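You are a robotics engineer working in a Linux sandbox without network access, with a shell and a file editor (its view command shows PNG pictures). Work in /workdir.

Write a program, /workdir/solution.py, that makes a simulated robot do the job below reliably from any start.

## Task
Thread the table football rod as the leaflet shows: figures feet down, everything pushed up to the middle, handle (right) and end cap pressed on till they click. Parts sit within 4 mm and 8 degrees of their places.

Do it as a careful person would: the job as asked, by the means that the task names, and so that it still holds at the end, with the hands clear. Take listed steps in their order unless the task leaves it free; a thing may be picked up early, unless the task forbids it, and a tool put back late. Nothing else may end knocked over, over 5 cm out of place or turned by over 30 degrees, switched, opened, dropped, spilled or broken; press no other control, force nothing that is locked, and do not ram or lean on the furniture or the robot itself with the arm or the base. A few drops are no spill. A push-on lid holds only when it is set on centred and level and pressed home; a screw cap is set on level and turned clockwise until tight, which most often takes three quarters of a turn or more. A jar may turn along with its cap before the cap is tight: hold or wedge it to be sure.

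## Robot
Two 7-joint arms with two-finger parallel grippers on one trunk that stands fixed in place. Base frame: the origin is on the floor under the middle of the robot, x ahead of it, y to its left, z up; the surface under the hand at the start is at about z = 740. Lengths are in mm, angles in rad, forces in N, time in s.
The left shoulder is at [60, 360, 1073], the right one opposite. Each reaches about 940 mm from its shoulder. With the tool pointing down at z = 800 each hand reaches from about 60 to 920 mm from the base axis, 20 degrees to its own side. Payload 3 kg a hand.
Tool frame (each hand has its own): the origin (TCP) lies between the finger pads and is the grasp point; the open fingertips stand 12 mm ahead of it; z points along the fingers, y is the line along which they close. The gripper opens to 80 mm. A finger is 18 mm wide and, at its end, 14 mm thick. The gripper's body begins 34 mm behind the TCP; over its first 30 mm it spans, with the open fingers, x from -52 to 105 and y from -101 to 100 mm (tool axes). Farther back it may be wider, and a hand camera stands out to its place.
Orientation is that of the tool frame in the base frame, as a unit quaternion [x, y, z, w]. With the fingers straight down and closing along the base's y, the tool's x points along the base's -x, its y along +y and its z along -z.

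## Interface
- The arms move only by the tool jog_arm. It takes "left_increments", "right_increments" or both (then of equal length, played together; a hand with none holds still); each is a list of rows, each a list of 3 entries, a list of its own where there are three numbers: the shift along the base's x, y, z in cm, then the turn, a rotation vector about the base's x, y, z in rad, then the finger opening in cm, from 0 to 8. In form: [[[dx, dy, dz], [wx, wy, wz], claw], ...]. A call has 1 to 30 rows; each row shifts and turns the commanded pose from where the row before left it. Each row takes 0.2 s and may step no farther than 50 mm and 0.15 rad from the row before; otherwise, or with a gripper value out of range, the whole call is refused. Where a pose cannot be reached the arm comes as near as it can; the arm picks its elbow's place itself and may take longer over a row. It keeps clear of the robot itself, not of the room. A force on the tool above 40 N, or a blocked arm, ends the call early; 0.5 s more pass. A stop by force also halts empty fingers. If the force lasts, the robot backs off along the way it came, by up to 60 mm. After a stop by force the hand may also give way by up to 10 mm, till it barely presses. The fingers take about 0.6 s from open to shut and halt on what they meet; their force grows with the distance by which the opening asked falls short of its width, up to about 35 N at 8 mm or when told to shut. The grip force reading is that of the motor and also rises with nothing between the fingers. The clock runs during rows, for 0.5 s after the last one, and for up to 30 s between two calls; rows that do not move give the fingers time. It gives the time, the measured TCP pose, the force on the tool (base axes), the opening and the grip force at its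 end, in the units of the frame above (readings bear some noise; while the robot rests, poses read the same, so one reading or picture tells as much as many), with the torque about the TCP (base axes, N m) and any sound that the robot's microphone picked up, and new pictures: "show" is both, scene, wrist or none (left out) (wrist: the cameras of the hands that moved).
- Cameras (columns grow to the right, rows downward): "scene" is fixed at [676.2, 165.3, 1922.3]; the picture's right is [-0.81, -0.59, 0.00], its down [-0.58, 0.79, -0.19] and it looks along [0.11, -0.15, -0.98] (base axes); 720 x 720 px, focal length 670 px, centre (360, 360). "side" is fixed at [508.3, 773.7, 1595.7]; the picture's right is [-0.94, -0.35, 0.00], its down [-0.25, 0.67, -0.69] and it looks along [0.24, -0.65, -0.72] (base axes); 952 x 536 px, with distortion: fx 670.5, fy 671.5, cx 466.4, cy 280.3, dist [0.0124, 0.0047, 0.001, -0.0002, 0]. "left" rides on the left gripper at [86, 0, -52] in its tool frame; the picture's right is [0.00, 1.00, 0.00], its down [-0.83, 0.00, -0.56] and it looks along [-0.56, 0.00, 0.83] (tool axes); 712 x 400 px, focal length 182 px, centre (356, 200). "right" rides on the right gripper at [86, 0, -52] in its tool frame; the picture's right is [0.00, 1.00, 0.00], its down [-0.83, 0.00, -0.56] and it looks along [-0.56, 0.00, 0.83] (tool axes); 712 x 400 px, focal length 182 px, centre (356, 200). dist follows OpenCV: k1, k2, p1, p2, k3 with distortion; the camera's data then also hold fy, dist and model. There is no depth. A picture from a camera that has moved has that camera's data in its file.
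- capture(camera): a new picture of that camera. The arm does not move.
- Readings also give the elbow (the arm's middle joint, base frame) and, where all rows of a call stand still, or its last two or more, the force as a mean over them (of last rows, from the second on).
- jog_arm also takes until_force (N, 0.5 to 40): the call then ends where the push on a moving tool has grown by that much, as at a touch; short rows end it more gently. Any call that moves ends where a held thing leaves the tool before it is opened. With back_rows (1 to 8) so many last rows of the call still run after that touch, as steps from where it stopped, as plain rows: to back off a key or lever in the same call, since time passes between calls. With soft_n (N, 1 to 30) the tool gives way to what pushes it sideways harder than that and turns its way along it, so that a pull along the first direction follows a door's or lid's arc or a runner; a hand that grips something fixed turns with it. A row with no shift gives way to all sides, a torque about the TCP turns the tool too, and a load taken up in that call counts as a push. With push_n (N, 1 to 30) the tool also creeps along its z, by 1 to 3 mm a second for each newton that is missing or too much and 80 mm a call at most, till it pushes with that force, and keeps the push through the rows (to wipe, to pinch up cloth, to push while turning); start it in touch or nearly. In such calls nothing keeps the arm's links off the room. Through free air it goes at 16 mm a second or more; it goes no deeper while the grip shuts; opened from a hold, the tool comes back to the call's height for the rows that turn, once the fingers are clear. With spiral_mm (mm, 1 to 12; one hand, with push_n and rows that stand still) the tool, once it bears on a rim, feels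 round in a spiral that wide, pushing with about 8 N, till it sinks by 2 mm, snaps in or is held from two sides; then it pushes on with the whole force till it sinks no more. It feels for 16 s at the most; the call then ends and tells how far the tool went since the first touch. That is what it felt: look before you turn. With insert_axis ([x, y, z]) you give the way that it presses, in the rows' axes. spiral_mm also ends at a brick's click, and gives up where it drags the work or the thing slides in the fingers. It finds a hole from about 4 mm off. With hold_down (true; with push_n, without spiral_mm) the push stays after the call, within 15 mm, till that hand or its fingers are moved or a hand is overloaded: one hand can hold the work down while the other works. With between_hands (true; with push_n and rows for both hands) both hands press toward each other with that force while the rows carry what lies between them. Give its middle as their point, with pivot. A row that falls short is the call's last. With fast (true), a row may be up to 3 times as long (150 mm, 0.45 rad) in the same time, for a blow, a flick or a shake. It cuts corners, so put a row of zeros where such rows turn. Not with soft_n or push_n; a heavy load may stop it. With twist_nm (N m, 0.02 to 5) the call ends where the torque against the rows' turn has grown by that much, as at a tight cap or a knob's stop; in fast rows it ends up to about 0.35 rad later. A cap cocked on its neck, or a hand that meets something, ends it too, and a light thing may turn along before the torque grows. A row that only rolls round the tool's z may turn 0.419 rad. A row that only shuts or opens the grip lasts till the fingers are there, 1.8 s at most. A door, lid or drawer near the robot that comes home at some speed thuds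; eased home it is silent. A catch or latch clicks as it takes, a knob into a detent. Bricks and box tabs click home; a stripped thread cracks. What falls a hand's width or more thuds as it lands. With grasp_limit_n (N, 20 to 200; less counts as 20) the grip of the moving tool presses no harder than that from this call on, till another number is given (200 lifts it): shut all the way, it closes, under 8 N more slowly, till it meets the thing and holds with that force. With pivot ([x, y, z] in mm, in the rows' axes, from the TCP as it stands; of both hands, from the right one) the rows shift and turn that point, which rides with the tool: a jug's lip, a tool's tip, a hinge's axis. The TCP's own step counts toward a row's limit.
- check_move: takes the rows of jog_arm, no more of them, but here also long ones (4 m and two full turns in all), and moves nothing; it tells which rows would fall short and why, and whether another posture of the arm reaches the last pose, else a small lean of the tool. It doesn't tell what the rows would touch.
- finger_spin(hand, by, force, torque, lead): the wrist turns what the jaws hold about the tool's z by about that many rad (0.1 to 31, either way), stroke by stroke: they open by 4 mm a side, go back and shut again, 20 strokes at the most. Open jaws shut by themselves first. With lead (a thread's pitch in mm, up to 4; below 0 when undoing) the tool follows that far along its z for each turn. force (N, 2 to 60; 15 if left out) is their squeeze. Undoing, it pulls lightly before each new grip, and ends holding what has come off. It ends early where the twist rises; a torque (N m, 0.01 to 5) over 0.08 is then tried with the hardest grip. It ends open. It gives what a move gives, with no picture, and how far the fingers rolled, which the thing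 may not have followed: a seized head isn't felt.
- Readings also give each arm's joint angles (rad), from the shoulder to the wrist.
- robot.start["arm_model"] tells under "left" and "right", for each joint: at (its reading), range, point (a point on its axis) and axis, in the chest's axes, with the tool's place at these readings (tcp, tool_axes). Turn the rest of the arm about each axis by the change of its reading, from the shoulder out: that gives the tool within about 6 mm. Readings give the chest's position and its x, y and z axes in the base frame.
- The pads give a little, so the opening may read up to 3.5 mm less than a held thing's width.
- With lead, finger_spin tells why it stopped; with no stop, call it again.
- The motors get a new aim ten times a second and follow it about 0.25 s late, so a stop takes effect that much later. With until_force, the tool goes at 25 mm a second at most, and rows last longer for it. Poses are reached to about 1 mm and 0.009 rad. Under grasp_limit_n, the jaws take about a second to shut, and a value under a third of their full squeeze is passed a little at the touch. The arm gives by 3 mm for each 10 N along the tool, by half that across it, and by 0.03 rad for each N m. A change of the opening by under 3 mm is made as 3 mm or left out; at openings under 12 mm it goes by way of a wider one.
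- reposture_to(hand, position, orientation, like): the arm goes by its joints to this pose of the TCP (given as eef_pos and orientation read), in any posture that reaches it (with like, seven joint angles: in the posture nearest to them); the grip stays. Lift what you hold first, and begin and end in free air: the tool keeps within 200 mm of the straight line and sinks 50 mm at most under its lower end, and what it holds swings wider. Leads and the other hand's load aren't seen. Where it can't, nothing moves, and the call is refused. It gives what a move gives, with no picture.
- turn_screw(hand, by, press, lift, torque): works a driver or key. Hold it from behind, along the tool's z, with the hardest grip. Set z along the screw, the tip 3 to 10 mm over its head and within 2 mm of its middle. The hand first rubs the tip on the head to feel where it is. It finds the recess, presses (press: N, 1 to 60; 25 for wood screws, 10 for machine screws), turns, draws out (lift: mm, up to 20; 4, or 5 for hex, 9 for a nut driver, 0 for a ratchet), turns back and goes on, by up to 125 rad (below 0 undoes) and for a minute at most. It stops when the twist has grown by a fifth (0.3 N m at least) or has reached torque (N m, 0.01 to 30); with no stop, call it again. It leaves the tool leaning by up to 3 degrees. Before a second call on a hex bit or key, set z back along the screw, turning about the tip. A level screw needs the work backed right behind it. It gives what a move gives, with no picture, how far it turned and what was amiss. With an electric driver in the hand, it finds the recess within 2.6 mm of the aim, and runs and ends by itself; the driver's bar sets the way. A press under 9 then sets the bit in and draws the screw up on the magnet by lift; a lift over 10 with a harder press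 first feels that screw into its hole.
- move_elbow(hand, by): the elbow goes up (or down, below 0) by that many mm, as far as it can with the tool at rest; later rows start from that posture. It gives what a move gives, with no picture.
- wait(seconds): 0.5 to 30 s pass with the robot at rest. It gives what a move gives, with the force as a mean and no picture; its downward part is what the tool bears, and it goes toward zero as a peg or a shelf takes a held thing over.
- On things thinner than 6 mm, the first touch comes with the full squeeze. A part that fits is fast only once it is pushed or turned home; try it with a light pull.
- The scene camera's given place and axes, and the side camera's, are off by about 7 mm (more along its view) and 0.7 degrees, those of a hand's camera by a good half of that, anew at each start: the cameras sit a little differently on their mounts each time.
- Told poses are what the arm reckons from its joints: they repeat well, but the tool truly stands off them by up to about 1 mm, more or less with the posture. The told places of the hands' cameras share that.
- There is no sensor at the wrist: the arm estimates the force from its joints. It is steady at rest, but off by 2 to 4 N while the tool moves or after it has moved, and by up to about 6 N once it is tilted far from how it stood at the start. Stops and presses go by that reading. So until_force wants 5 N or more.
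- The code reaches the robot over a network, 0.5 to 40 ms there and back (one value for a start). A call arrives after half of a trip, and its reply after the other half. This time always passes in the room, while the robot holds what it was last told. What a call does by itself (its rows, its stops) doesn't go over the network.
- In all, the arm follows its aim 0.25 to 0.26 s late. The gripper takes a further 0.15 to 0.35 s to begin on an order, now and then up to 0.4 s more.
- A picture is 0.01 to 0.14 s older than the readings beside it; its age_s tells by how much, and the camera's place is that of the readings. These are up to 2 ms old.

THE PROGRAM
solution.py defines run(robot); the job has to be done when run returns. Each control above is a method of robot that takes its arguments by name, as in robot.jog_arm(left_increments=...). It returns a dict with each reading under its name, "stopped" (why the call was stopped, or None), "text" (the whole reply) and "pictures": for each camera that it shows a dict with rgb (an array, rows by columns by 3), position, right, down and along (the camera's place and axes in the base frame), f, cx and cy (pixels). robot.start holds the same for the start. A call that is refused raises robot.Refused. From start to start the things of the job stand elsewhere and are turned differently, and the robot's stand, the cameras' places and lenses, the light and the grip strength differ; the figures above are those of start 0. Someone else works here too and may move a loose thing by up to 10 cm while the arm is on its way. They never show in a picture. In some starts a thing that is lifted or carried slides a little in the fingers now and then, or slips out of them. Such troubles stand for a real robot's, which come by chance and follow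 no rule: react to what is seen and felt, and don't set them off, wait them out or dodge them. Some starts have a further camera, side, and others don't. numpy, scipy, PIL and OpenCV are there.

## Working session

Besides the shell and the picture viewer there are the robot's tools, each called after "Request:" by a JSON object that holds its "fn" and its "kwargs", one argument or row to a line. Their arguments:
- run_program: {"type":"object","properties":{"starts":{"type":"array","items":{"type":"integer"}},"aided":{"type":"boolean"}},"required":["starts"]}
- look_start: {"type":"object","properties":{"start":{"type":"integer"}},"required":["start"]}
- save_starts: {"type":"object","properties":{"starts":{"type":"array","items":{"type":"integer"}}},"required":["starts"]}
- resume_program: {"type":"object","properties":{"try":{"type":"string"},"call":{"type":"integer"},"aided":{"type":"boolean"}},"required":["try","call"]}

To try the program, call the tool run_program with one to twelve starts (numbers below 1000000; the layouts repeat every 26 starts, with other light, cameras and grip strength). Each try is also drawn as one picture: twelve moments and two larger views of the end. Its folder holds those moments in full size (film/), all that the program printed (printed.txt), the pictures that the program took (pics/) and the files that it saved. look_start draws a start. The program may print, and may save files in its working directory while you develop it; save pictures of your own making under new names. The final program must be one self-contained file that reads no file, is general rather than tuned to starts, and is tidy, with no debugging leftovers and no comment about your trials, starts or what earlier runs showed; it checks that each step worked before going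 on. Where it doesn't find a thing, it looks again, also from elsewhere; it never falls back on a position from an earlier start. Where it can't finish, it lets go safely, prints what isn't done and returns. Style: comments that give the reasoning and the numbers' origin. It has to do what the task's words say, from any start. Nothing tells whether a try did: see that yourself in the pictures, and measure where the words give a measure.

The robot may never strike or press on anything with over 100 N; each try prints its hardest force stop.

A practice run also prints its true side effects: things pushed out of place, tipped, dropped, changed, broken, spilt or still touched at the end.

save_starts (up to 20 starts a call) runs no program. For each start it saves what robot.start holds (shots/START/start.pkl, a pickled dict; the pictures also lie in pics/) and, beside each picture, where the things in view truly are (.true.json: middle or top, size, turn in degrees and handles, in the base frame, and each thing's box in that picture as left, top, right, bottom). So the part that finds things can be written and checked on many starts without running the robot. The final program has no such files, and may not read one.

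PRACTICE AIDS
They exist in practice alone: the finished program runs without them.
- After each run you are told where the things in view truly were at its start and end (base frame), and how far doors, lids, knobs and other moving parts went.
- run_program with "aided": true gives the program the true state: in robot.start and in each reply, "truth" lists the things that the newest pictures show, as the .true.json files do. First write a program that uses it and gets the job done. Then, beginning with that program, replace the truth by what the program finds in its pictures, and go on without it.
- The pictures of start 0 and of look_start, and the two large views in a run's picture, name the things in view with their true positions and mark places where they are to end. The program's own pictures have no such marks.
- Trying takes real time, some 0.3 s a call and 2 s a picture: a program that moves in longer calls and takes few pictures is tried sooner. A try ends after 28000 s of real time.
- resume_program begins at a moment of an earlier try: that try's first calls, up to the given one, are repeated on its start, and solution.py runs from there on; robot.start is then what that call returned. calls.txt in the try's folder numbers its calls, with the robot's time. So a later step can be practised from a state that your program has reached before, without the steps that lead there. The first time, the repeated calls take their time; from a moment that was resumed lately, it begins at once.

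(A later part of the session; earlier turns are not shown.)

Request:
{"fn": "run_program", "kwargs": {
  "starts": [100,101,102,103,104,105,106,107],
  "aided": true
}}

```text
start 100: the program ran to its end; ended at 487 s after 351 calls; force stops 1, the hardest at 65 N; side effects: rod left bearing is still touched; picture: runs/016_start100/film.png
truly, at the start (base frame, mm): football figure middle [684.0, 4.0, 800.0], turned -87.0 degrees; spacer tube middle [611.0, -45.0, 759.0], turned -87.0 degrees; football figure middle [688.0, -56.0, 800.0], turned -87.0 degrees; nylon washer middle [691.0, -110.0, 763.0], turned -87.0 degrees; buffer spring middle [618.0, -160.0, 758.0], turned -87.0 degrees; nylon washer middle [694.0, -157.0, 763.0], turned -87.0 degrees; rubber bumper middle [622.0, -228.0, 762.0], turned -87.0 degrees; rod bearing middle [625.0, -290.0, 765.0], turned -87.0 degrees; football figure middle [789.0, 215.0, 800.0], turned -76.0 degrees; spacer tube middle [705.0, 240.0, 759.0], turned -76.0 degrees; football figure middle [775.0, 273.0, 800.0], turned -76.0 degrees; nylon washer middle [761.0, 326.0, 763.0], turned -76.0 degrees; buffer spring middle [676.0, 351.0, 758.0], turned -76.0 degrees; nylon washer middle [749.0, 372.0, 763.0], turned -76.0 degrees; rubber bumper middle [660.0, 417.0, 762.0], turned -76.0 degrees; rod bearing middle [644.0, 477.0, 765.0], turned -76.0 degrees
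truly, at the end (base frame, mm): football figure middle [820.0, 10.0, 834.0], turned -90.0 degrees; spacer tube middle [820.0, -60.0, 854.0], turned -90.0 degrees; football figure middle [820.0, -130.0, 834.0], turned -90.0 degrees; nylon washer middle [820.0, -144.0, 854.0], turned -90.0 degrees; buffer spring middle [820.0, -167.0, 854.0], turned -90.0 degrees; nylon washer middle [820.0, -189.0, 854.0], turned -90.0 degrees; rubber bumper middle [820.0, -203.0, 854.0], turned -90.0 degrees; rod bearing middle [820.0, -229.0, 854.0], turned -90.0 degrees; football figure middle [820.0, 150.0, 834.0], turned -90.0 degrees; spacer tube middle [820.0, 220.0, 854.0], turned -90.0 degrees; football figure middle [818.0, 290.0, 835.0], turned -90.0 degrees; nylon washer middle [820.0, 304.0, 854.0], turned -90.0 degrees; buffer spring middle [820.0, 327.0, 854.0], turned -90.0 degrees; nylon washer middle [820.0, 349.0, 854.0], turned -90.0 degrees; rubber bumper middle [820.0, 363.0, 854.0], turned -90.0 degrees; rod bearing middle [820.0, 416.0, 855.0], turned -90.0 degrees
]
grip t=465.4 c=[612.7 497.6 766.5] p=[614.6 497.  765.4] f=[0.8 1.5 0.3] tq=[-13.  22.  -5.] w=34.0 gf=45.3 ['stops so far: 1, the hardest at 65 N']
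held 1 7 [ 2.  0. -2.] -90.0 2 w 34.0
thread t=472.6 c=[820.  501.8 854.9] p=[820.8 501.8 854.4] f=[-3.6 -1.5  2.6] tq=[-14.  42.   1.] w=34.2 gf=44.7 ['stops so far: 1, the hardest at 65 N', 'stopped in row 8 (left hand): the force on the tool changed by as much as w']
STUCK 1 7
SPIRAL [820.6 424.1 854.5] None es: [0.0, -0.449, -0.148, 2.581, -0.075, 1.009, -0.098]
right_elbow: [-4.0, -372.0, 1393.0]
left joints allow a turn about the tool's z of: [2.269, -4.014]
chest position: [-0.2, -0.1, 1073.0]
chest axes: [[1.0, 0.0, 0.0003], [0.0, 1.0, 0.0], [-0.0003, 0.0, 1.0]]
stops so far: 1, the hardest at 65 N
thread2 t=486.5 c=[820.6 427.  854.5] p=[820.4 427.  854.4] f=[-4.6  1.9  3.1] tq=[-11.  47.  -2.] w=34.2 gf=45.1 ['stops so far: 1, the hardest at 65 N', 'stopped in row 4 (left hand): the force on the tool changed by as much as w']

start 101: the program ran to its end; ended at 517 s after 382 calls; force stops 4, the hardest at 71 N; side effects: none; picture: runs/016_start101/film.png
truly, at the start (base frame, mm): football figure middle [700.0, 46.0, 800.0], turned -92.0 degrees; spacer tube middle [622.0, 4.0, 759.0], turned -92.0 degrees; football figure middle [697.0, -14.0, 800.0], turned -92.0 degrees; nylon washer middle [695.0, -69.0, 763.0], turned -92.0 degrees; buffer spring middle [618.0, -111.0, 758.0], turned -92.0 degrees; nylon washer middle [694.0, -116.0, 763.0], turned -92.0 degrees; rubber bumper middle [615.0, -179.0, 762.0], turned -92.0 degrees; rod bearing middle [613.0, -241.0, 765.0], turned -92.0 degrees; football figure middle [711.0, 203.0, 800.0], turned -111.0 degrees; spacer tube middle [655.0, 272.0, 759.0], turned -111.0 degrees; football figure middle [732.0, 260.0, 800.0], turned -111.0 degrees; nylon washer middle [751.0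, 311.0, 763.0], turned -111.0 degrees; buffer spring middle [696.0, 380.0, 758.0], turned -111.0 degrees; nylon washer middle [768.0, 355.0, 763.0], turned -111.0 degrees; rubber bumper middle [720.0, 444.0, 762.0], turned -111.0 degrees; rod bearing middle [741.0, 502.0, 765.0], turned -111.0 degrees
truly, at the end (base frame, mm): football figure middle [820.0, 10.0, 834.0], turned -90.0 degrees; spacer tube middle [820.0, -60.0, 854.0], turned -90.0 degrees; football figure middle [820.0, -130.0, 834.0], turned -90.0 degrees; nylon washer middle [820.0, -144.0, 854.0], turned -90.0 degrees; buffer spring middle [820.0, -167.0, 854.0], turned -90.0 degrees; nylon washer middle [820.0, -189.0, 854.0], turned -90.0 degrees; rubber bumper middle [820.0, -203.0, 854.0], turned -90.0 degrees; rod bearing middle [820.0, -229.0, 854.0], turned -90.0 degrees; football figure middle [820.0, 150.0, 834.0], turned -90.0 degrees; spacer tube middle [820.0, 220.0, 854.0], turned -90.0 degrees; football figure middle [820.0, 290.0, 834.0], turned -90.0 degrees; nylon washer middle [820.0, 304.0, 854.0], turned -90.0 degrees; buffer spring middle [820.0, 327.0, 854.0], turned -90.0 degrees; nylon washer middle [820.0, 349.0, 854.0], turned -90.0 degrees; rubber bumper middle [820.0, 363.0, 854.0], turned -90.0 degrees; rod bearing middle [820.0, 389.0, 854.0], turned -90.0 degrees
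61. ] f=[ 0.3  9.  -1.5] tq=[-28.   9.  -1.] w=22.7 gf=29.2 ['stops so far: 2, the hardest at 40 N']
press t=495.8 c=[820.  473.  861.1] p=[820.1 481.8 861.3] f=[-0.2 17.5 -0.5] tq=[-19.  10.  -8.] w=22.7 gf=28.9 ['heard: snap', 'stops so far: 2, the hardest at 40 N']
touch t=509.5 c=[638.8 352.9 761.4] p=[639.8 352.6 761.4] f=[-0.6  1.3 -1.3] tq=[-18.  -6.   3.] w=79.5 gf=0.0 ['stops so far: 2, the hardest at 40 N', 'stopped in row 9 (left hand): the force on the tool changed by as much as w']
drag [638.8 352.9   0. ] [724. 350.   0.] [641.3 352.5 762. ] [-0.9  1.6  0.2] [-19.  -3. -11.] [ 0.   0.4 18.9] stopped in row 6 (left hand): the force on the tool passed its limit at 71 N (the readings are from after the stop); the commanded pose is now the measured one
 t=511.9 c=[641.7 352.4 761.3] p=[641.7 352.4 761.3] f=[-0.3  1.3 -1.1] tq=[-14.   3.   0.] w=79.5 gf=0.1 ['stops so far: 4, the hardest at 71 N', 'stopped in row 1 (left hand): the force on the tool passed its limit at 56 ']

start 102: the program ran to its end; ended at 504 s after 385 calls; force stops 3, the hardest at 45 N; side effects: none; picture: runs/016_start102/film.png
truly, at the start (base frame, mm): football figure middle [723.0, 46.0, 800.0], turned -89.0 degrees; spacer tube middle [648.0, 0.0, 759.0], turned -89.0 degrees; football figure middle [724.0, -14.0, 800.0], turned -89.0 degrees; nylon washer middle [725.0, -69.0, 763.0], turned -89.0 degrees; buffer spring middle [649.0, -115.0, 758.0], turned -89.0 degrees; nylon washer middle [725.0, -116.0, 763.0], turned -89.0 degrees; rubber bumper middle [650.0, -183.0, 762.0], turned -89.0 degrees; rod bearing middle [651.0, -245.0, 765.0], turned -89.0 degrees; football figure middle [758.0, 186.0, 800.0], turned -95.0 degrees; spacer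 tube middle [686.0, 238.0, 759.0], turned -95.0 degrees; football figure middle [763.0, 246.0, 800.0], turned -95.0 degrees; nylon washer middle [768.0, 301.0, 763.0], turned -95.0 degrees; buffer spring middle [697.0, 352.0, 758.0], turned -95.0 degrees; nylon washer middle [773.0, 347.0, 763.0], turned -95.0 degrees; rubber bumper middle [703.0, 420.0, 762.0], turned -95.0 degrees; rod bearing middle [709.0, 482.0, 765.0], turned -95.0 degrees
truly, at the end (base frame, mm): football figure middle [820.0, 10.0, 834.0], turned -90.0 degrees; spacer tube middle [820.0, -60.0, 854.0], turned -90.0 degrees; football figure middle [820.0, -130.0, 834.0], turned -90.0 degrees; nylon washer middle [820.0, -144.0, 854.0], turned -90.0 degrees; buffer spring middle [820.0, -167.0, 854.0], turned -90.0 degrees; nylon washer middle [820.0, -189.0, 854.0], turned -90.0 degrees; rubber bumper middle [820.0, -203.0, 854.0], turned -90.0 degrees; rod bearing middle [820.0, -229.0, 854.0], turned -90.0 degrees; football figure middle [820.0, 150.0, 834.0], turned -90.0 degrees; spacer tube middle [820.0, 220.0, 854.0], turned -90.0 degrees; football figure middle [820.0, 290.0, 834.0], turned -90.0 degrees; nylon washer middle [820.0, 304.0, 854.0], turned -90.0 degrees; buffer spring middle [820.0, 327.0, 854.0], turned -90.0 degrees; nylon washer middle [820.0, 349.0, 854.0], turned -90.0 degrees; rubber bumper middle [820.0, 363.0, 854.0], turned -90.0 degrees; rod bearing middle [820.0, 389.0, 854.0], turned -90.0 degrees
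 ['stops so far: 2, the hardest at 42 N']
press t=482.0 c=[820.  479.  860.5] p=[820.  481.3 859.9] f=[0.2 4.  2.5] tq=[23. 21. 10.] w=22.9 gf=31.4 ['stops so far: 2, the hardest at 42 N']
press t=483.1 c=[820.  473.  860.5] p=[819.9 481.1 859.9] f=[ 1.2 12.2  2.1] tq=[24. 21.  9.] w=22.9 gf=30.7 ['stops so far: 2, the hardest at 42 N']
press t=484.3 c=[820.  467.  860.5] p=[819.8 480.  860.5] f=[ 2.3 20.4  1.4] tq=[20. 16.  7.] w=22.9 gf=30.9 ['heard: snap', 'stops so far: 2, the hardest at 42 N']
touch t=497.1 c=[639.  332.  762.1] p=[638.7 330.9 762.1] f=[-0.8 -1.6  1.1] tq=[28. -1. 11.] w=80.1 gf=0.1 ['stops so far: 2, the hardest at 42 N', 'stopped in row 9 (left hand): the force on the tool changed by as much as w']
drag [639. 332.   0.] [732.3 329.5   0. ] [640.1 331.1 761.3] [-0.1 -0.1  1.6] [12. -4. 11.] [0.  0.  5.4] stopped in row 3 (left hand): the force on the tool passed its limit at 45 N (the readings are from after the stop); the commanded pose is now the measured one

start 103: the program ran to its end; ended at 516 s after 384 calls; force stops 1, the hardest at 40 N; side effects: none; picture: runs/016_start103/film.png
truly, at the start (base frame, mm): football figure middle [731.0, 22.0, 800.0], turned -72.0 degrees; spacer tube middle [672.0, -44.0, 759.0], turned -72.0 degrees; football figure middle [749.0, -35.0, 800.0], turned -72.0 degrees; nylon washer middle [766.0, -87.0, 763.0], turned -72.0 degrees; buffer spring middle [708.0, -153.0, 758.0], turned -72.0 degrees; nylon washer middle [781.0, -131.0, 763.0], turned -72.0 degrees; rubber bumper middle [730.0, -218.0, 762.0], turned -72.0 degrees; rod bearing middle [749.0, -277.0, 765.0], turned -72.0 degrees; football figure middle [780.0, 221.0, 800.0], turned -91.0 degrees; spacer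 tube middle [704.0, 267.0, 759.0], turned -91.0 degrees; football figure middle [780.0, 281.0, 800.0], turned -91.0 degrees; nylon washer middle [781.0, 336.0, 763.0], turned -91.0 degrees; buffer spring middle [706.0, 382.0, 758.0], turned -91.0 degrees; nylon washer middle [782.0, 383.0, 763.0], turned -91.0 degrees; rubber bumper middle [707.0, 450.0, 762.0], turned -91.0 degrees; rod bearing middle [708.0, 512.0, 765.0], turned -91.0 degrees
truly, at the end (base frame, mm): football figure middle [820.0, 10.0, 834.0], turned -90.0 degrees; spacer tube middle [820.0, -59.0, 854.0], turned -90.0 degrees; football figure middle [820.0, -129.0, 834.0], turned -90.0 degrees; nylon washer middle [820.0, -144.0, 854.0], turned -90.0 degrees; buffer spring middle [820.0, -166.0, 854.0], turned -90.0 degrees; nylon washer middle [820.0, -189.0, 854.0], turned -90.0 degrees; rubber bumper middle [820.0, -202.0, 854.0], turned -90.0 degrees; rod bearing middle [820.0, -229.0, 854.0], turned -90.0 degrees; football figure middle [820.0, 150.0, 834.0], turned -90.0 degrees; spacer tube middle [820.0, 220.0, 854.0], turned -90.0 degrees; football figure middle [820.0, 290.0, 834.0], turned -90.0 degrees; nylon washer middle [820.0, 304.0, 854.0], turned -90.0 degrees; buffer spring middle [820.0, 327.0, 854.0], turned -90.0 degrees; nylon washer middle [820.0, 349.0, 854.0], turned -90.0 degrees; rubber bumper middle [820.0, 363.0, 854.0], turned -90.0 degrees; rod bearing middle [820.0, 389.0, 854.0], turned -90.0 degrees
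ar: 1, the hardest at 40 N']
press t=488.6 c=[820.  485.  861.2] p=[820.2 486.5 861.1] f=[-6.   6.1  2. ] tq=[-41.  21.  -8.] w=22.4 gf=39.6 ['stops so far: 1, the hardest at 40 N']
press t=489.7 c=[820.  479.  861.2] p=[820.1 481.3 861.3] f=[-3.8  7.8  2.8] tq=[-31.  22.   2.] w=22.4 gf=40.3 ['stops so far: 1, the hardest at 40 N']
press t=490.9 c=[820.  473.  861.2] p=[820.1 481.1 861.3] f=[-3.8 15.6  2.9] tq=[-27.  22.   0.] w=22.4 gf=40.7 ['stops so far: 1, the hardest at 40 N']
press t=492.0 c=[820.  467.  861.2] p=[819.8 480.1 861.3] f=[-3.4 22.6  1.6] tq=[-8. 41.  4.] w=22.4 gf=39.9 ['heard: snap', 'stops so far: 1, the hardest at 40 N']
touch t=504.9 c=[641.  362.  761.5] p=[642.2 361.4 761.5] f=[-3.9  0.1  5.5] tq=[27. -7. 15.] w=79.6 gf=0.0 ['stops so far: 1, the hardest at 40 N', 'stopped in row 8 (left hand): the force on the tool changed by as much as w']
drag [641. 362.   0.] [743.1 361.6   0. ] [746.8 360.9 761.2] [-8.5  3.2 21.2] [-48.  33.  -7.] [ 0.  -0.1  0. ] None

start 104: the program ran to its end; ended at 549 s after 390 calls; force stops 1, the hardest at 40 N; side effects: none; picture: runs/016_start104/film.png
truly, at the start (base frame, mm): football figure middle [748.0, -19.0, 800.0], turned -89.0 degrees; spacer tube middle [672.0, -64.0, 759.0], turned -89.0 degrees; football figure middle [748.0, -79.0, 800.0], turned -89.0 degrees; nylon washer middle [749.0, -134.0, 763.0], turned -89.0 degrees; buffer spring middle [673.0, -179.0, 758.0], turned -89.0 degrees; nylon washer middle [749.0, -181.0, 763.0], turned -89.0 degrees; rubber bumper middle [674.0, -247.0, 762.0], turned -89.0 degrees; rod bearing middle [675.0, -309.0, 765.0], turned -89.0 degrees; football figure middle [687.0, 93.0, 800.0], turned -107.0 degrees; spacer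 tube middle [628.0, 159.0, 759.0], turned -107.0 degrees; football figure middle [705.0, 151.0, 800.0], turned -107.0 degrees; nylon washer middle [721.0, 203.0, 763.0], turned -107.0 degrees; buffer spring middle [662.0, 269.0, 758.0], turned -107.0 degrees; nylon washer middle [735.0, 248.0, 763.0], turned -107.0 degrees; rubber bumper middle [683.0, 334.0, 762.0], turned -107.0 degrees; rod bearing middle [701.0, 393.0, 765.0], turned -107.0 degrees
truly, at the end (base frame, mm): football figure middle [820.0, 10.0, 834.0], turned -90.0 degrees; spacer tube middle [820.0, -60.0, 854.0], turned -90.0 degrees; football figure middle [820.0, -130.0, 834.0], turned -90.0 degrees; nylon washer middle [820.0, -144.0, 854.0], turned -90.0 degrees; buffer spring middle [820.0, -167.0, 854.0], turned -90.0 degrees; nylon washer middle [820.0, -189.0, 854.0], turned -90.0 degrees; rubber bumper middle [820.0, -203.0, 854.0], turned -90.0 degrees; rod bearing middle [820.0, -229.0, 854.0], turned -90.0 degrees; football figure middle [820.0, 150.0, 834.0], turned -90.0 degrees; spacer tube middle [820.0, 220.0, 854.0], turned -90.0 degrees; football figure middle [818.0, 290.0, 835.0], turned -90.0 degrees; nylon washer middle [820.0, 304.0, 854.0], turned -90.0 degrees; buffer spring middle [820.0, 327.0, 854.0], turned -90.0 degrees; nylon washer middle [820.0, 349.0, 854.0], turned -90.0 degrees; rubber bumper middle [820.0, 363.0, 854.0], turned -90.0 degrees; rod bearing middle [820.0, 396.0, 854.0], turned -90.0 degrees
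.  362.1 766.2] f=[1.9 0.  1.8] tq=[-3.  1. 15.] w=22.6 gf=40.8 []
thread t=524.1 c=[820.  491.  861.5] p=[820.4 490.6 861.5] f=[-0.3 -1.3  1.8] tq=[16. 11. -3.] w=22.6 gf=40.9 []
press t=525.2 c=[820.  485.  861.5] p=[820.2 484.9 861.4] f=[0.  0.3 0.9] tq=[-6. -3. -5.] w=22.6 gf=40.8 []
press t=526.3 c=[820.  479.  861.5] p=[820.  484.  861.5] f=[-0.7  7.3  2.5] tq=[ 24. -11.  -7.] w=22.6 gf=41.1 []
press t=527.4 c=[820.  473.  861.5] p=[819.8 483.  861.6] f=[ 2.5 16.3  2.2] tq=[  5.   6. -13.] w=22.6 gf=40.7 ['heard: snap']
touch t=541.2 c=[636.9 240.6 761.3] p=[636.8 241.1 761.3] f=[ 0.1 -0.1  1.3] tq=[  3. -22.   3.] w=79.8 gf=0.0 ['stopped in row 9 (left hand): the force on the tool changed by as much as w']
drag [636.9 240.6   0. ] [691.7 240.3   0. ] [637.4 240.4 761.1] [-0.5  1.9  4.8] [-35.  -3. -13.] [ 0.1  0.5 11.7] stopped in row 6 (left hand): the force on the tool passed its limit at 40 N (the readings are from after the stop); the commanded pose is now the measured one

start 105: the program ran to its end; ended at 472 s after 370 calls; force stops 2, the hardest at 40 N; side effects: none; picture: runs/016_start105/film.png
truly, at the start (base frame, mm): football figure middle [690.0, 42.0, 800.0], turned -86.0 degrees; spacer tube middle [616.0, -7.0, 759.0], turned -86.0 degrees; football figure middle [693.0, -17.0, 800.0], turned -86.0 degrees; nylon washer middle [697.0, -72.0, 763.0], turned -86.0 degrees; buffer spring middle [623.0, -122.0, 758.0], turned -86.0 degrees; nylon washer middle [699.0, -119.0, 763.0], turned -86.0 degrees; rubber bumper middle [628.0, -190.0, 762.0], turned -86.0 degrees; rod bearing middle [631.0, -252.0, 765.0], turned -86.0 degrees; football figure middle [685.0, 180.0, 800.0], turned -92.0 degrees; spacer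 tube middle [611.0, 227.0, 759.0], turned -92.0 degrees; football figure middle [687.0, 240.0, 800.0], turned -92.0 degrees; nylon washer middle [689.0, 294.0, 763.0], turned -92.0 degrees; buffer spring middle [614.0, 342.0, 758.0], turned -92.0 degrees; nylon washer middle [690.0, 341.0, 763.0], turned -92.0 degrees; rubber bumper middle [617.0, 410.0, 762.0], turned -92.0 degrees; rod bearing middle [619.0, 472.0, 765.0], turned -92.0 degrees
truly, at the end (base frame, mm): football figure middle [820.0, 10.0, 834.0], turned -90.0 degrees; spacer tube middle [820.0, -59.0, 854.0], turned -90.0 degrees; football figure middle [820.0, -129.0, 834.0], turned -90.0 degrees; nylon washer middle [820.0, -144.0, 854.0], turned -90.0 degrees; buffer spring middle [820.0, -166.0, 854.0], turned -90.0 degrees; nylon washer middle [820.0, -189.0, 854.0], turned -90.0 degrees; rubber bumper middle [820.0, -202.0, 854.0], turned -90.0 degrees; rod bearing middle [820.0, -229.0, 854.0], turned -90.0 degrees; football figure middle [820.0, 150.0, 834.0], turned -90.0 degrees; spacer tube middle [820.0, 220.0, 854.0], turned -90.0 degrees; football figure middle [820.0, 290.0, 834.0], turned -90.0 degrees; nylon washer middle [820.0, 304.0, 854.0], turned -90.0 degrees; buffer spring middle [820.0, 327.0, 854.0], turned -90.0 degrees; nylon washer middle [820.0, 350.0, 854.0], turned -90.0 degrees; rubber bumper middle [820.0, 363.0, 854.0], turned -90.0 degrees; rod bearing middle [820.0, 389.0, 854.0], turned -90.0 degrees
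n row 4 (left hand): the force on the tool changed by as much as w']
grip t=450.1 c=[693.5 445.9 766.5] p=[693.2 445.1 765.9] f=[-0.8 -1.2  1.5] tq=[-8. -8. -5.] w=22.4 gf=43.8 ['stops so far: 2, the hardest at 40 N']
thread t=456.4 c=[820.  491.  861.2] p=[819.9 490.5 861. ] f=[-1.3  1.  -2.3] tq=[-13. -18. -15.] w=22.4 gf=43.8 ['stops so far: 2, the hardest at 40 N']
press t=457.5 c=[820.  485.  861.2] p=[820.  484.6 861. ] f=[-3.9  0.7 -1. ] tq=[-21. -15. -14.] w=22.4 gf=43.9 ['stops so far: 2, the hardest at 40 N']
press t=458.6 c=[820.  479.  861.2] p=[819.3 481.9 860.9] f=[-0.4  6.4 -3.1] tq=[  1. -11.  -2.] w=22.4 gf=44.0 ['stops so far: 2, the hardest at 40 N']
press t=459.7 c=[820.  473.  861.2] p=[819.5 481.7 860.8] f=[-1.1 14.8 -2.2] tq=[  9. -10.  -6.] w=22.4 gf=44.1 ['stops so far: 2, the hardest at 40 N']
press t=460.8 c=[820.  467.  861.2] p=[819.7 480.4 861.3] f=[ 2.9 23.5 -3.9] tq=[  9. -10. -14.] w=22.4 gf=44.0 ['heard: snap', 'stops so far: 2, the hardest at 40 N']

start 106: the program ran to its end; ended at 525 s after 383 calls; force stops 1, the hardest at 44 N; side effects: none; picture: runs/016_start106/film.png
truly, at the start (base frame, mm): football figure middle [723.0, -6.0, 800.0], turned -74.0 degrees; spacer tube middle [662.0, -71.0, 759.0], turned -74.0 degrees; football figure middle [739.0, -64.0, 800.0], turned -74.0 degrees; nylon washer middle [754.0, -117.0, 763.0], turned -74.0 degrees; buffer spring middle [694.0, -181.0, 758.0], turned -74.0 degrees; nylon washer middle [767.0, -162.0, 763.0], turned -74.0 degrees; rubber bumper middle [712.0, -246.0, 762.0], turned -74.0 degrees; rod bearing middle [730.0, -306.0, 765.0], turned -74.0 degrees; football figure middle [701.0, 193.0, 800.0], turned -109.0 degrees; spacer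 tube middle [644.0, 260.0, 759.0], turned -109.0 degrees; football figure middle [721.0, 250.0, 800.0], turned -109.0 degrees; nylon washer middle [739.0, 302.0, 763.0], turned -109.0 degrees; buffer spring middle [681.0, 369.0, 758.0], turned -109.0 degrees; nylon washer middle [754.0, 346.0, 763.0], turned -109.0 degrees; rubber bumper middle [703.0, 433.0, 762.0], turned -109.0 degrees; rod bearing middle [723.0, 492.0, 765.0], turned -109.0 degrees
truly, at the end (base frame, mm): football figure middle [789.0, -68.0, 751.0], turned 14.0 degrees; spacer tube middle [820.0, -35.0, 854.0], turned -90.0 degrees; football figure middle [820.0, -105.0, 834.0], turned -90.0 degrees; nylon washer middle [820.0, -120.0, 854.0], turned -90.0 degrees; buffer spring middle [820.0, -142.0, 854.0], turned -90.0 degrees; nylon washer middle [820.0, -165.0, 854.0], turned -90.0 degrees; rubber bumper middle [820.0, -178.0, 854.0], turned -90.0 degrees; rod bearing middle [820.0, -204.0, 854.0], turned -90.0 degrees; football figure middle [750.0, 428.0, 752.0], turned -114.0 degrees; spacer tube middle [820.0, 196.0, 854.0], turned -90.0 degrees; football figure middle [820.0, 266.0, 834.0], turned -90.0 degrees; nylon washer middle [820.0, 280.0, 854.0], turned -90.0 degrees; buffer spring middle [820.0, 303.0, 854.0], turned -90.0 degrees; nylon washer middle [820.0, 326.0, 854.0], turned -90.0 degrees; rubber bumper middle [820.0, 339.0, 854.0], turned -90.0 degrees; rod bearing middle [820.0, 365.0, 854.0], turned -90.0 degrees
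[819.7 490.1 860.1] f=[-0.1  0.4  0.5] tq=[-25. -10.   3.] w=22.7 gf=23.0 []
press t=500.0 c=[820.  485.  860.7] p=[819.7 484.7 860.1] f=[0.9 2.1 1.8] tq=[-8. 13.  0.] w=22.7 gf=21.8 []
press t=501.1 c=[820.  479.  860.7] p=[819.7 481.8 860.1] f=[3.2 6.4 2.7] tq=[-5. 36.  6.] w=22.7 gf=23.0 []
press t=502.3 c=[820.  473.  860.7] p=[819.5 481.6 860.2] f=[ 2.8 16.6  2.5] tq=[-10.  23.   5.] w=22.7 gf=23.3 []
press t=503.4 c=[820.  467.  860.7] p=[819.8 480.7 860.5] f=[ 7.3 24.3 -0.1] tq=[-8. 19.  7.] w=22.7 gf=22.3 ['heard: snap']
touch t=516.8 c=[636.5 341.7 762.6] p=[634.9 340.6 762.6] f=[-1.7 -1.5 -0.6] tq=[  4. -18. -14.] w=80.0 gf=0.1 ['stopped in row 9 (left hand): the force on the tool changed by as much as w']
drag [636.5 341.7   0. ] [709.9 340.2   0. ] [638.1 341.6 761.3] [ 1.2 -0.3  1.2] [ 4. -6.  6.] [ 0.   0.6 16.2] stopped in row 6 (left hand): the force on the tool passed its limit at 44 N (the readings are from after the stop); the commanded pose is now the measured one

start 107: the program ran to its end; ended at 500 s after 369 calls; force stops 2, the hardest at 62 N; side effects: none; picture: runs/016_start107/film.png
truly, at the start (base frame, mm): football figure middle [691.0, 14.0, 800.0], turned -90.0 degrees; spacer tube middle [615.0, -32.0, 759.0], turned -90.0 degrees; football figure middle [691.0, -46.0, 800.0], turned -90.0 degrees; nylon washer middle [691.0, -101.0, 763.0], turned -90.0 degrees; buffer spring middle [615.0, -147.0, 758.0], turned -90.0 degrees; nylon washer middle [691.0, -148.0, 763.0], turned -90.0 degrees; rubber bumper middle [615.0, -215.0, 762.0], turned -90.0 degrees; rod bearing middle [616.0, -277.0, 765.0], turned -90.0 degrees; football figure middle [712.0, 134.0, 800.0], turned -85.0 degrees; spacer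 tube middle [633.0, 172.0, 759.0], turned -85.0 degrees; football figure middle [707.0, 194.0, 800.0], turned -85.0 degrees; nylon washer middle [702.0, 248.0, 763.0], turned -85.0 degrees; buffer spring middle [622.0, 286.0, 758.0], turned -85.0 degrees; nylon washer middle [698.0, 295.0, 763.0], turned -85.0 degrees; rubber bumper middle [616.0, 354.0, 762.0], turned -85.0 degrees; rod bearing middle [611.0, 416.0, 765.0], turned -85.0 degrees
truly, at the end (base frame, mm): football figure middle [820.0, 10.0, 834.0], turned -90.0 degrees; spacer tube middle [820.0, -60.0, 854.0], turned -90.0 degrees; football figure middle [820.0, -130.0, 834.0], turned -90.0 degrees; nylon washer middle [820.0, -144.0, 854.0], turned -90.0 degrees; buffer spring middle [820.0, -167.0, 854.0], turned -90.0 degrees; nylon washer middle [820.0, -189.0, 854.0], turned -90.0 degrees; rubber bumper middle [820.0, -203.0, 854.0], turned -90.0 degrees; rod bearing middle [820.0, -229.0, 854.0], turned -90.0 degrees; football figure middle [820.0, 150.0, 834.0], turned -90.0 degrees; spacer tube middle [820.0, 220.0, 854.0], turned -90.0 degrees; football figure middle [820.0, 290.0, 834.0], turned -90.0 degrees; nylon washer middle [820.0, 304.0, 854.0], turned -90.0 degrees; buffer spring middle [820.0, 327.0, 854.0], turned -90.0 degrees; nylon washer middle [820.0, 349.0, 854.0], turned -90.0 degrees; rubber bumper middle [820.0, 363.0, 855.0], turned -90.0 degrees; rod bearing middle [820.0, 390.0, 854.0], turned -90.0 degrees
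hardest at 40 N']
press t=476.1 c=[820.  479.  861.8] p=[820.2 482.4 861.6] f=[-3.5  3.7  0.9] tq=[ -9.   2. -12.] w=22.8 gf=31.0 ['stops so far: 1, the hardest at 40 N']
press t=477.2 c=[820.  473.  861.8] p=[820.1 482.1 861.7] f=[-1.6 14.   0. ] tq=[ -3.   5. -12.] w=22.8 gf=31.6 ['stops so far: 1, the hardest at 40 N']
press t=478.4 c=[820.  467.  861.8] p=[819.8 481.1 861.8] f=[-3.3 21.3  0.3] tq=[ -1.   8. -20.] w=22.8 gf=31.3 ['heard: snap', 'stops so far: 1, the hardest at 40 N']
touch t=492.0 c=[639.6 268.2 761.2] p=[641.1 268.8 761.2] f=[-0.8  0.1  1.7] tq=[ -8.   6. -25.] w=79.4 gf=0.3 ['stops so far: 1, the hardest at 40 N', 'stopped in row 9 (left hand): the force on the tool changed by as much as w']
drag [639.6 268.2   0. ] [660.8 270.    0. ] [642.8 268.5 760.9] [-6.2  0.8 10.3] [-77.  26. -46.] [ 0.   0.2 -3.5] stopped in row 6 (left hand): the force on the tool passed its limit at 62 N (the readings are from after the stop); the commanded pose is now the measured one
```

```bash
cd /workdir; grep -E "MOVED|SLID|LOST|STUCK|SPIRAL|heard|left the|above 40|Trace|Error" runs/*_start10[0-7]/printed.txt | cut -c6-260
```

```text
016_start100/printed.txt:press t=240.0 c=[ 820.  -299.   860.2] p=[ 820.6 -313.   858.5] f=[ -5.6 -24.5  -6.2] tq=[18. -8. 30.] w=30.8 gf=44.6 ['heard: snap']
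016_start100/printed.txt:SLID 1 5 [ 3.  -0.5 -1. ] -90.0 0 w 30.0
016_start100/printed.txt:SLID 1 6 [ 3.  1. -2.] -90.0 0 w 26.4
016_start100/printed.txt:STUCK 1 7
016_start100/printed.txt:SPIRAL [820.6 424.1 854.5] None es: [0.0, -0.449, -0.148, 2.581, -0.075, 1.009, -0.098]
016_start101/printed.txt:press t=242.4 c=[ 820.  -299.   859.8] p=[ 820.  -312.5  857.7] f=[ -3.3 -22.3  -2.1] tq=[-2.  0. 15.] w=30.8 gf=29.4 ['heard: snap']
016_start101/printed.txt:press t=495.8 c=[820.  473.  861.1] p=[820.1 481.8 861.3] f=[-0.2 17.5 -0.5] tq=[-19.  10.  -8.] w=22.7 gf=28.9 ['heard: snap', 'stops so far: 2, the hardest at 40 N']
016_start102/printed.txt:SLID 0 3 [ 1.  -1.5  3. ] -90.0 0 w 30.1
016_start102/printed.txt:press t=237.0 c=[ 820. -293.  860.] p=[ 819.8 -310.   857.9] f=[ -8.8 -28.7  -1.8] tq=[17.  9. 44.] w=30.6 gf=31.3 ['heard: snap']
016_start102/printed.txt:press t=484.3 c=[820.  467.  860.5] p=[819.8 480.  860.5] f=[ 2.3 20.4  1.4] tq=[20. 16.  7.] w=22.9 gf=30.9 ['heard: snap', 'stops so far: 2, the hardest at 42 N']
016_start103/printed.txt:press t=236.0 c=[ 820.  -293.   860.3] p=[ 820.5 -312.5  858.4] f=[ -6.  -32.9  -2.8] tq=[10. -1.  9.] w=30.6 gf=40.3 ['heard: snap']
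016_start103/printed.txt:press t=492.0 c=[820.  467.  861.2] p=[819.8 480.1 861.3] f=[-3.4 22.6  1.6] tq=[-8. 41.  4.] w=22.4 gf=39.9 ['heard: snap', 'stops so far: 1, the hardest at 40 N']
016_start104/printed.txt:STUCK 0 0
016_start104/printed.txt:SPIRAL [ 820.  -247.8  858.4] None , 0.215, 1.138, -0.209, 1.049, -1.332]
016_start104/printed.txt:press t=247.3 c=[ 820.  -299.   861.3] p=[ 819.7 -312.2  859.3] f=[ -8.1 -24.6  -1.5] tq=[ 13. -22.  35.] w=30.6 gf=41.0 ['heard: snap']
016_start104/printed.txt:STUCK 1 7
016_start104/printed.txt:SPIRAL [819.6 416.8 860.8] None 2, -0.138, 2.583, -0.073, 1.005, -0.099]
016_start104/printed.txt:press t=527.4 c=[820.  473.  861.5] p=[819.8 483.  861.6] f=[ 2.5 16.3  2.2] tq=[  5.   6. -13.] w=22.6 gf=40.7 ['heard: snap']
016_start105/printed.txt:press t=232.4 c=[ 820.  -293.   859.7] p=[ 820.3 -311.8  857.6] f=[ -8.7 -31.2  -1.8] tq=[11. -2. 29.] w=30.8 gf=44.1 ['heard: snap']
016_start105/printed.txt:press t=460.8 c=[820.  467.  861.2] p=[819.7 480.4 861.3] f=[ 2.9 23.5 -3.9] tq=[  9. -10. -14.] w=22.4 gf=44.0 ['heard: snap', 'stops so far: 2, the hardest at 40 N']
016_start106/printed.txt: t=39.1 c=[683.  -12.  935.1] p=[683.  -12.  935.1] f=[ 0.9 -2.3 -0.8] tq=[16. 19. -8.] w=0.0 gf=16.0 ['stopped in row 3 (right hand): the held thing left the tool; the commanded ']
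016_start106/printed.txt:SLID 0 0 [-91.  273.  -80.5] 40.0 91 w 0.0
016_start106/printed.txt:LOST 0 0
016_start106/printed.txt:STUCK 0 6
016_start106/printed.txt:SPIRAL [ 819.9 -247.3  857.7] None  0.082, 1.143, -0.094, 1.037, -1.346]
016_start106/printed.txt:press t=248.1 c=[ 820.  -299.   860.2] p=[ 819.7 -312.3  858.4] f=[ -0.1 -25.7  -4.5] tq=[31. 33.  9.] w=30.7 gf=23.0 ['heard: snap']
016_start106/printed.txt: t=314.5 c=[760.2 510.2 933.8] p=[760.2 510.2 933.8] f=[-0.1 -0.2  0.4] tq=[  0. -14.  -6.] w=0.0 gf=17.9 ['stopped in row 9 (left hand): the held thing left the tool; the commanded p']
016_start106/printed.txt:SLID 1 0 [-70.  -79.  -82.5] -114.0 90 w 0.0
016_start106/printed.txt:LOST 1 0
016_start106/printed.txt:press t=503.4 c=[820.  467.  860.7] p=[819.8 480.7 860.5] f=[ 7.3 24.3 -0.1] tq=[-8. 19.  7.] w=22.7 gf=22.3 ['heard: snap']
016_start107/printed.txt:press t=230.7 c=[ 820.  -299.   860.8] p=[ 820.2 -312.   859.1] f=[ -3.2 -20.3  -4.7] tq=[-20. -13.   6.] w=30.7 gf=31.3 ['heard: snap']
016_start107/printed.txt:press t=478.4 c=[820.  467.  861.8] p=[819.8 481.1 861.8] f=[-3.3 21.3  0.3] tq=[ -1.   8. -20.] w=22.8 gf=31.3 ['heard: snap', 'stops so far: 1, the hardest at 40 N']
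```

```bash
cd /workdir; ls -d runs/016*; grep -E "^drag|passed its limit" runs/016_start10*/printed.txt | cut -c15-215 | sed 's/printed.txt//'; echo; grep -B3 -A1 "STUCK" runs/016_start10*/printed.txt | cut -c15-190 | sed 's/printed.txt//'
```

```text
runs/016_start100
runs/016_start101
runs/016_start102
runs/016_start103
runs/016_start104
runs/016_start105
runs/016_start106
runs/016_start107
100/:drag [ 646.3 -138.5    0. ] [ 629.  -137.7    0. ] [ 639.3 -136.6  762. ] [13.9 -1.9 24. ] [-18.  23.  40.] [-0.  -1.   0.1] None
100/:drag [ 638.8 -138.9    0. ] [ 653.3 -138.1    0. ] [ 644.6 -138.1  761.7] [ 1.5 -0.7  1. ] [-16.  32.  16.] [ 0.   0.2 -2.2] stopped in row 6 (right hand): the force on the tool passed 
100/:drag [709.7 339.2   0. ] [629.  341.2   0. ] [635.2 339.9 761. ] [ 1.2 -0.7 28.4] [-7. 46. 32.] [-0.  -0.8  0.5] None
101/:drag [648.9 -92.2   0. ] [629.  -92.7   0. ] [637.9 -91.1 761.4] [10.6  0.4 25.1] [-21.  11.   1.] [-0.  -1.2  0.3] None
101/:drag [638.7 -92.6   0. ] [655.9 -92.    0. ] [638.5 -92.  762.8] [2.4 0.3 0. ] [-1. 13. -7.] [0.2 0.3 2.9] stopped in row 1 (right hand): the force on the tool passed its limit at 40 N 
101/: t=256.7 c=[638.7 -92.7 761.4] p=[638.7 -92.7 761.4] f=[1.2 1.2 0.5] tq=[-15.   8. -13.] w=79.8 gf=0.1 ['stops so far: 2, the hardest at 40 N', 'stopped in row 1 (right hand): the force
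101/:drag [717.  350.2   0. ] [629.  346.8   0. ] [640.5 346.6 761.3] [16.9  0.5 24.7] [ 15.   6. -48.] [ 0.  -1.6 -0.7] None
101/:drag [638.8 352.9   0. ] [724. 350.   0.] [641.3 352.5 762. ] [-0.9  1.6  0.2] [-19.  -3. -11.] [ 0.   0.4 18.9] stopped in row 6 (left hand): the force on the tool passed its limit at 
101/: t=511.9 c=[641.7 352.4 761.3] p=[641.7 352.4 761.3] f=[-0.3  1.3 -1.1] tq=[-14.   3.   0.] w=79.5 gf=0.1 ['stops so far: 4, the hardest at 71 N', 'stopped in row 1 (left hand): the for
102/:drag [678.7 -94.6   0. ] [629.  -94.4   0. ] [639.4 -91.4 760.3] [12.4  3.6 24. ] [-18.  15. -21.] [ 0.  -1.  -0.5] None
102/:drag [640.  -91.7   0. ] [685.7 -95.1   0. ] [640.9 -91.  761.6] [ 1.1 -0.3  0.7] [10. 33. 15.] [ 0.2 -0.1 -1. ] stopped in row 3 (right hand): the force on the tool passed its limit at
102/: t=252.9 c=[641.  -90.7 760.6] p=[641.  -90.7 760.6] f=[0.1 0.4 0.3] tq=[  4. -23.  22.] w=79.6 gf=0.0 ['stops so far: 2, the hardest at 42 N', 'stopped in row 2 (right hand): the force
102/:drag [725.3 329.7   0. ] [629.  328.9   0. ] [636.9 329.9 760.9] [ 6.6  1.9 29.1] [21. 29. 13.] [-0.  -0.8  0.3] None
102/:drag [639. 332.   0.] [732.3 329.5   0. ] [640.1 331.1 761.3] [-0.1 -0.1  1.6] [12. -4. 11.] [0.  0.  5.4] stopped in row 3 (left hand): the force on the tool passed its limit at 45 N (
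103/:drag [ 731.1 -125.4    0. ] [ 629.  -122.4    0. ] [ 636.7 -119.5  760.6] [ 7.2 -0.5 28.2] [-43.  41.   1.] [ 0.  -0.9 -0. ] None
103/:drag [ 638.1 -122.     0. ] [ 738.1 -125.6    0. ] [ 639.8 -122.1  761.1] [-0.8 -0.9  0.7] [ 5.  3. -9.] [ -0.    0.4 -17.2] stopped in row 3 (right hand): the force on the tool passed 
103/:drag [736.1 361.7   0. ] [629.  361.5   0. ] [636.8 360.9 761.2] [ 2.4  2.5 28.7] [-5. 36.  0.] [-0.  -0.9  0.2] None
103/:drag [641. 362.   0.] [743.1 361.6   0. ] [746.8 360.9 761.2] [-8.5  3.2 21.2] [-48.  33.  -7.] [ 0.  -0.1  0. ] None
104/:drag [ 703.4 -159.4    0. ] [ 629.  -159.4    0. ] [ 637.8 -157.4  761. ] [10.3  1.4 21.4] [-18.  -1.  25.] [-0.  -1.   0.6] None
104/:drag [ 640.1 -158.     0. ] [ 710.4 -159.6    0. ] [ 713.4 -158.6  760.7] [-4.1 -1.2 21.7] [-13.  16. -10.] [-0.   0.2 -0.2] None
104/:drag [684.7 240.3   0. ] [629.  237.3   0. ] [637.5 235.5 761.1] [ 5.1  0.3 29.9] [ 28.  15. -91.] [-0.  -0.8 -1.4] None
104/:drag [636.9 240.6   0. ] [691.7 240.3   0. ] [637.4 240.4 761.1] [-0.5  1.9  4.8] [-35.  -3. -13.] [ 0.1  0.5 11.7] stopped in row 6 (left hand): the force on the tool passed its limit 
105/:drag [ 652.3 -100.5    0. ] [629.  -99.8   0. ] [637.3 -98.1 761.2] [ 7.1  0.2 24.5] [-14.  10.   7.] [-0.  -0.8  0.1] None
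105/:drag [639.8 -99.2   0. ] [ 659.3 -101.2    0. ] [640.4 -98.8 761.7] [-0.6 -0.2  0.7] [-5. -7.  0.] [ 0.   0.3 -1.8] stopped in row 1 (right hand): the force on the tool passed its limit
105/: t=246.4 c=[640.1 -98.5 761.4] p=[640.1 -98.5 761.4] f=[-0.1 -0.4  2.1] tq=[ 3.  5. 11.] w=79.4 gf=0.0 ['stops so far: 2, the hardest at 40 N', 'stopped in row 1 (right hand): the force
106/:drag [ 717.3 -153.3    0. ] [ 629.  -150.6    0. ] [ 639.8 -148.5  760.6] [13.3 -3.  25.5] [16.  3. -3.] [-0.  -1.2  0.1] None
106/:drag [ 638.8 -151.9    0. ] [ 724.3 -153.4    0. ] [ 724.9 -151.   760.5] [-11.4  -1.2  21.6] [ 10.  -2. -43.] [ 0.  -0.1 -0.7] None
106/:drag [702.9 340.4   0. ] [629.  337.1   0. ] [639.  340.  761.2] [13.9  5.  24.2] [ -2.  34. -28.] [ 0.  -1.1 -0.3] None
106/:drag [636.5 341.7   0. ] [709.9 340.2   0. ] [638.1 341.6 761.3] [ 1.2 -0.3  1.2] [ 4. -6.  6.] [ 0.   0.6 16.2] stopped in row 6 (left hand): the force on the tool passed its limit at 
107/:touch t=251.4 c=[654.5 269.4 761.1] p=[654.5 269.4 761.1] f=[-1.  -0.3  0.3] tq=[-23.   4.   2.] w=79.9 gf=0.1 ['stops so far: 1, the hardest at 40 N', 'stopped in row 8 (left hand): th
107/:drag [653.8 269.4   0. ] [629.  270.3   0. ] [637.8 267.5 760.8] [ 4.5 -2.5 28.1] [  4.  22. -25.] [ 0.  -1.  -0.2] None
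107/:drag [639.6 268.2   0. ] [660.8 270.    0. ] [642.8 268.5 760.9] [-6.2  0.8 10.3] [-77.  26. -46.] [ 0.   0.2 -3.5] stopped in row 6 (left hand): the force on the tool passed its limit 

100/-grip t=465.4 c=[612.7 497.6 766.5] p=[614.6 497.  765.4] f=[0.8 1.5 0.3] tq=[-13.  22.  -5.] w=34.0 gf=45.3 ['stops so far: 1, the hardest at 65 N']
100/-held 1 7 [ 2.  0. -2.] -90.0 2 w 34.0
100/-thread t=472.6 c=[820.  501.8 854.9] p=[820.8 501.8 854.4] f=[-3.6 -1.5  2.6] tq=[-14.  42.   1.] w=34.2 gf=44.7 ['stops so far: 1, the hardest at 65 N', 'stopp
100/:STUCK 1 7
100/-SPIRAL [820.6 424.1 854.5] None es: [0.0, -0.449, -0.148, 2.581, -0.075, 1.009, -0.098]

104/-grip t=35.7 c=[683. -17. 824.] p=[684.  -16.9 823.8] f=[-0.5  0.   2.2] tq=[-21. -25.   8.] w=25.3 gf=40.5 []
104/-held 0 0 [ 1.   0.  -0.5] -90.0 1 w 25.3
104/-thread t=43.8 c=[ 820.  -328.3  858.8] p=[ 820.8 -328.3  858.5] f=[-0.3 -1.3  1.2] tq=[  6. -16.  14.] w=25.3 gf=40.8 ['stopped in row 8 (right hand): the force
104/:STUCK 0 0
104/-SPIRAL [ 820.  -247.8  858.4] None , 0.215, 1.138, -0.209, 1.049, -1.332]

104/-grip t=472.7 c=[621.8 404.7 766.5] p=[622.3 403.9 765.9] f=[-0.5  0.1  0.1] tq=[-9. -5. -7.] w=34.1 gf=41.1 []
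104/-held 1 7 [ 0.  0. -1.] -90.0 2 w 34.1
104/-thread t=480.0 c=[820.  497.  855.4] p=[819.9 497.  854.5] f=[-0.4  2.4 -0.6] tq=[-17.   0.   0.] w=33.9 gf=40.5 ['stopped in row 9 (left hand): the force on th
104/:STUCK 1 7
104/-SPIRAL [819.6 416.8 860.8] None 2, -0.138, 2.583, -0.073, 1.005, -0.099]

106/-grip t=173.8 c=[ 610.5 -241.4  766.5] p=[ 611.5 -241.4  765.3] f=[-0.3 -1.   1.3] tq=[-3.  1.  2.] w=26.2 gf=16.8 []
106/-held 0 6 [2. 1. 0.] -90.0 4 w 26.2
106/-thread t=181.3 c=[ 820.  -327.4  857.8] p=[ 820.2 -327.4  857.3] f=[-3.8  0.4  0. ] tq=[ 6.  8. 10.] w=27.8 gf=20.5 ['stopped in row 9 (right hand): the force o
106/:STUCK 0 6
106/-SPIRAL [ 819.9 -247.3  857.7] None  0.082, 1.143, -0.094, 1.037, -1.346]
```

```bash
cd /workdir && grep -E "^held|^SLID" runs/016_start10[0246]/printed.txt | cut -c15-100 | sed 's/printed.txt//' | paste - - | column -t -s$'\t'; grep -E "^press|^thread" runs/016_start101/printed.txt | sed -n 9,20p | cut -c1-130
```

```text
thread t=229.8 c=[ 820.  -365.   859.8] p=[ 820.6 -364.1  858.3] f=[-0.8  1.  -2.1] tq=[ -9. -12.   2.] w=30.8 gf=28.8 []
press t=230.9 c=[ 820.  -359.   859.8] p=[ 820.5 -358.8  858.5] f=[ 0.  -1.9 -2.5] tq=[-4. -6.  7.] w=30.8 gf=29.1 []
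press t=232.1 c=[ 820.  -353.   859.8] p=[ 820.5 -352.7  858.7] f=[-0.2 -1.2 -2.1] tq=[-6.  3.  3.] w=30.8 gf=28.9 []
press t=233.2 c=[ 820.  -347.   859.8] p=[ 820.6 -346.7  858.7] f=[-0.2 -1.3 -2.5] tq=[-11.  -1.  -3.] w=30.8 gf=28.3 []
press t=234.3 c=[ 820.  -341.   859.8] p=[ 820.5 -340.9  858.8] f=[-0.2 -1.3 -2.1] tq=[ -5. -13.  -3.] w=30.8 gf=29.7 []
press t=235.6 c=[ 820.  -335.   859.8] p=[ 820.6 -335.2  858.6] f=[-0.2 -0.4 -2.1] tq=[ -8. -20. -10.] w=30.8 gf=29.6 []
press t=236.7 c=[ 820.  -329.   859.8] p=[ 820.3 -329.2  858.6] f=[ 0.2 -1.3 -2.8] tq=[-9. -4. -5.] w=30.8 gf=28.7 []
press t=237.8 c=[ 820.  -323.   859.8] p=[ 820.5 -323.1  858.3] f=[-1.2 -1.  -2.4] tq=[-12.   0.  -2.] w=30.8 gf=29.3 []
press t=239.0 c=[ 820.  -317.   859.8] p=[ 820.3 -316.2  858.3] f=[ 0.7  0.6 -3.1] tq=[-8. -9. -1.] w=30.8 gf=29.1 []
press t=240.1 c=[ 820.  -311.   859.8] p=[ 820.5 -314.1  858.2] f=[ 1.  -5.  -2.3] tq=[ -8. -10.  -7.] w=30.8 gf=28.6 []
press t=241.2 c=[ 820.  -305.   859.8] p=[ 820.6 -313.9  858.2] f=[ -3.  -13.9  -1.3] tq=[ -3. -10.   3.] w=30.8 gf=29.1 []
press t=242.4 c=[ 820.  -299.   859.8] p=[ 820.  -312.5  857.7] f=[ -3.3 -22.3  -2.1] tq=[-2.  0. 15.] w=30.8 gf=29.4 ['heard: snabash: column: command not found
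```

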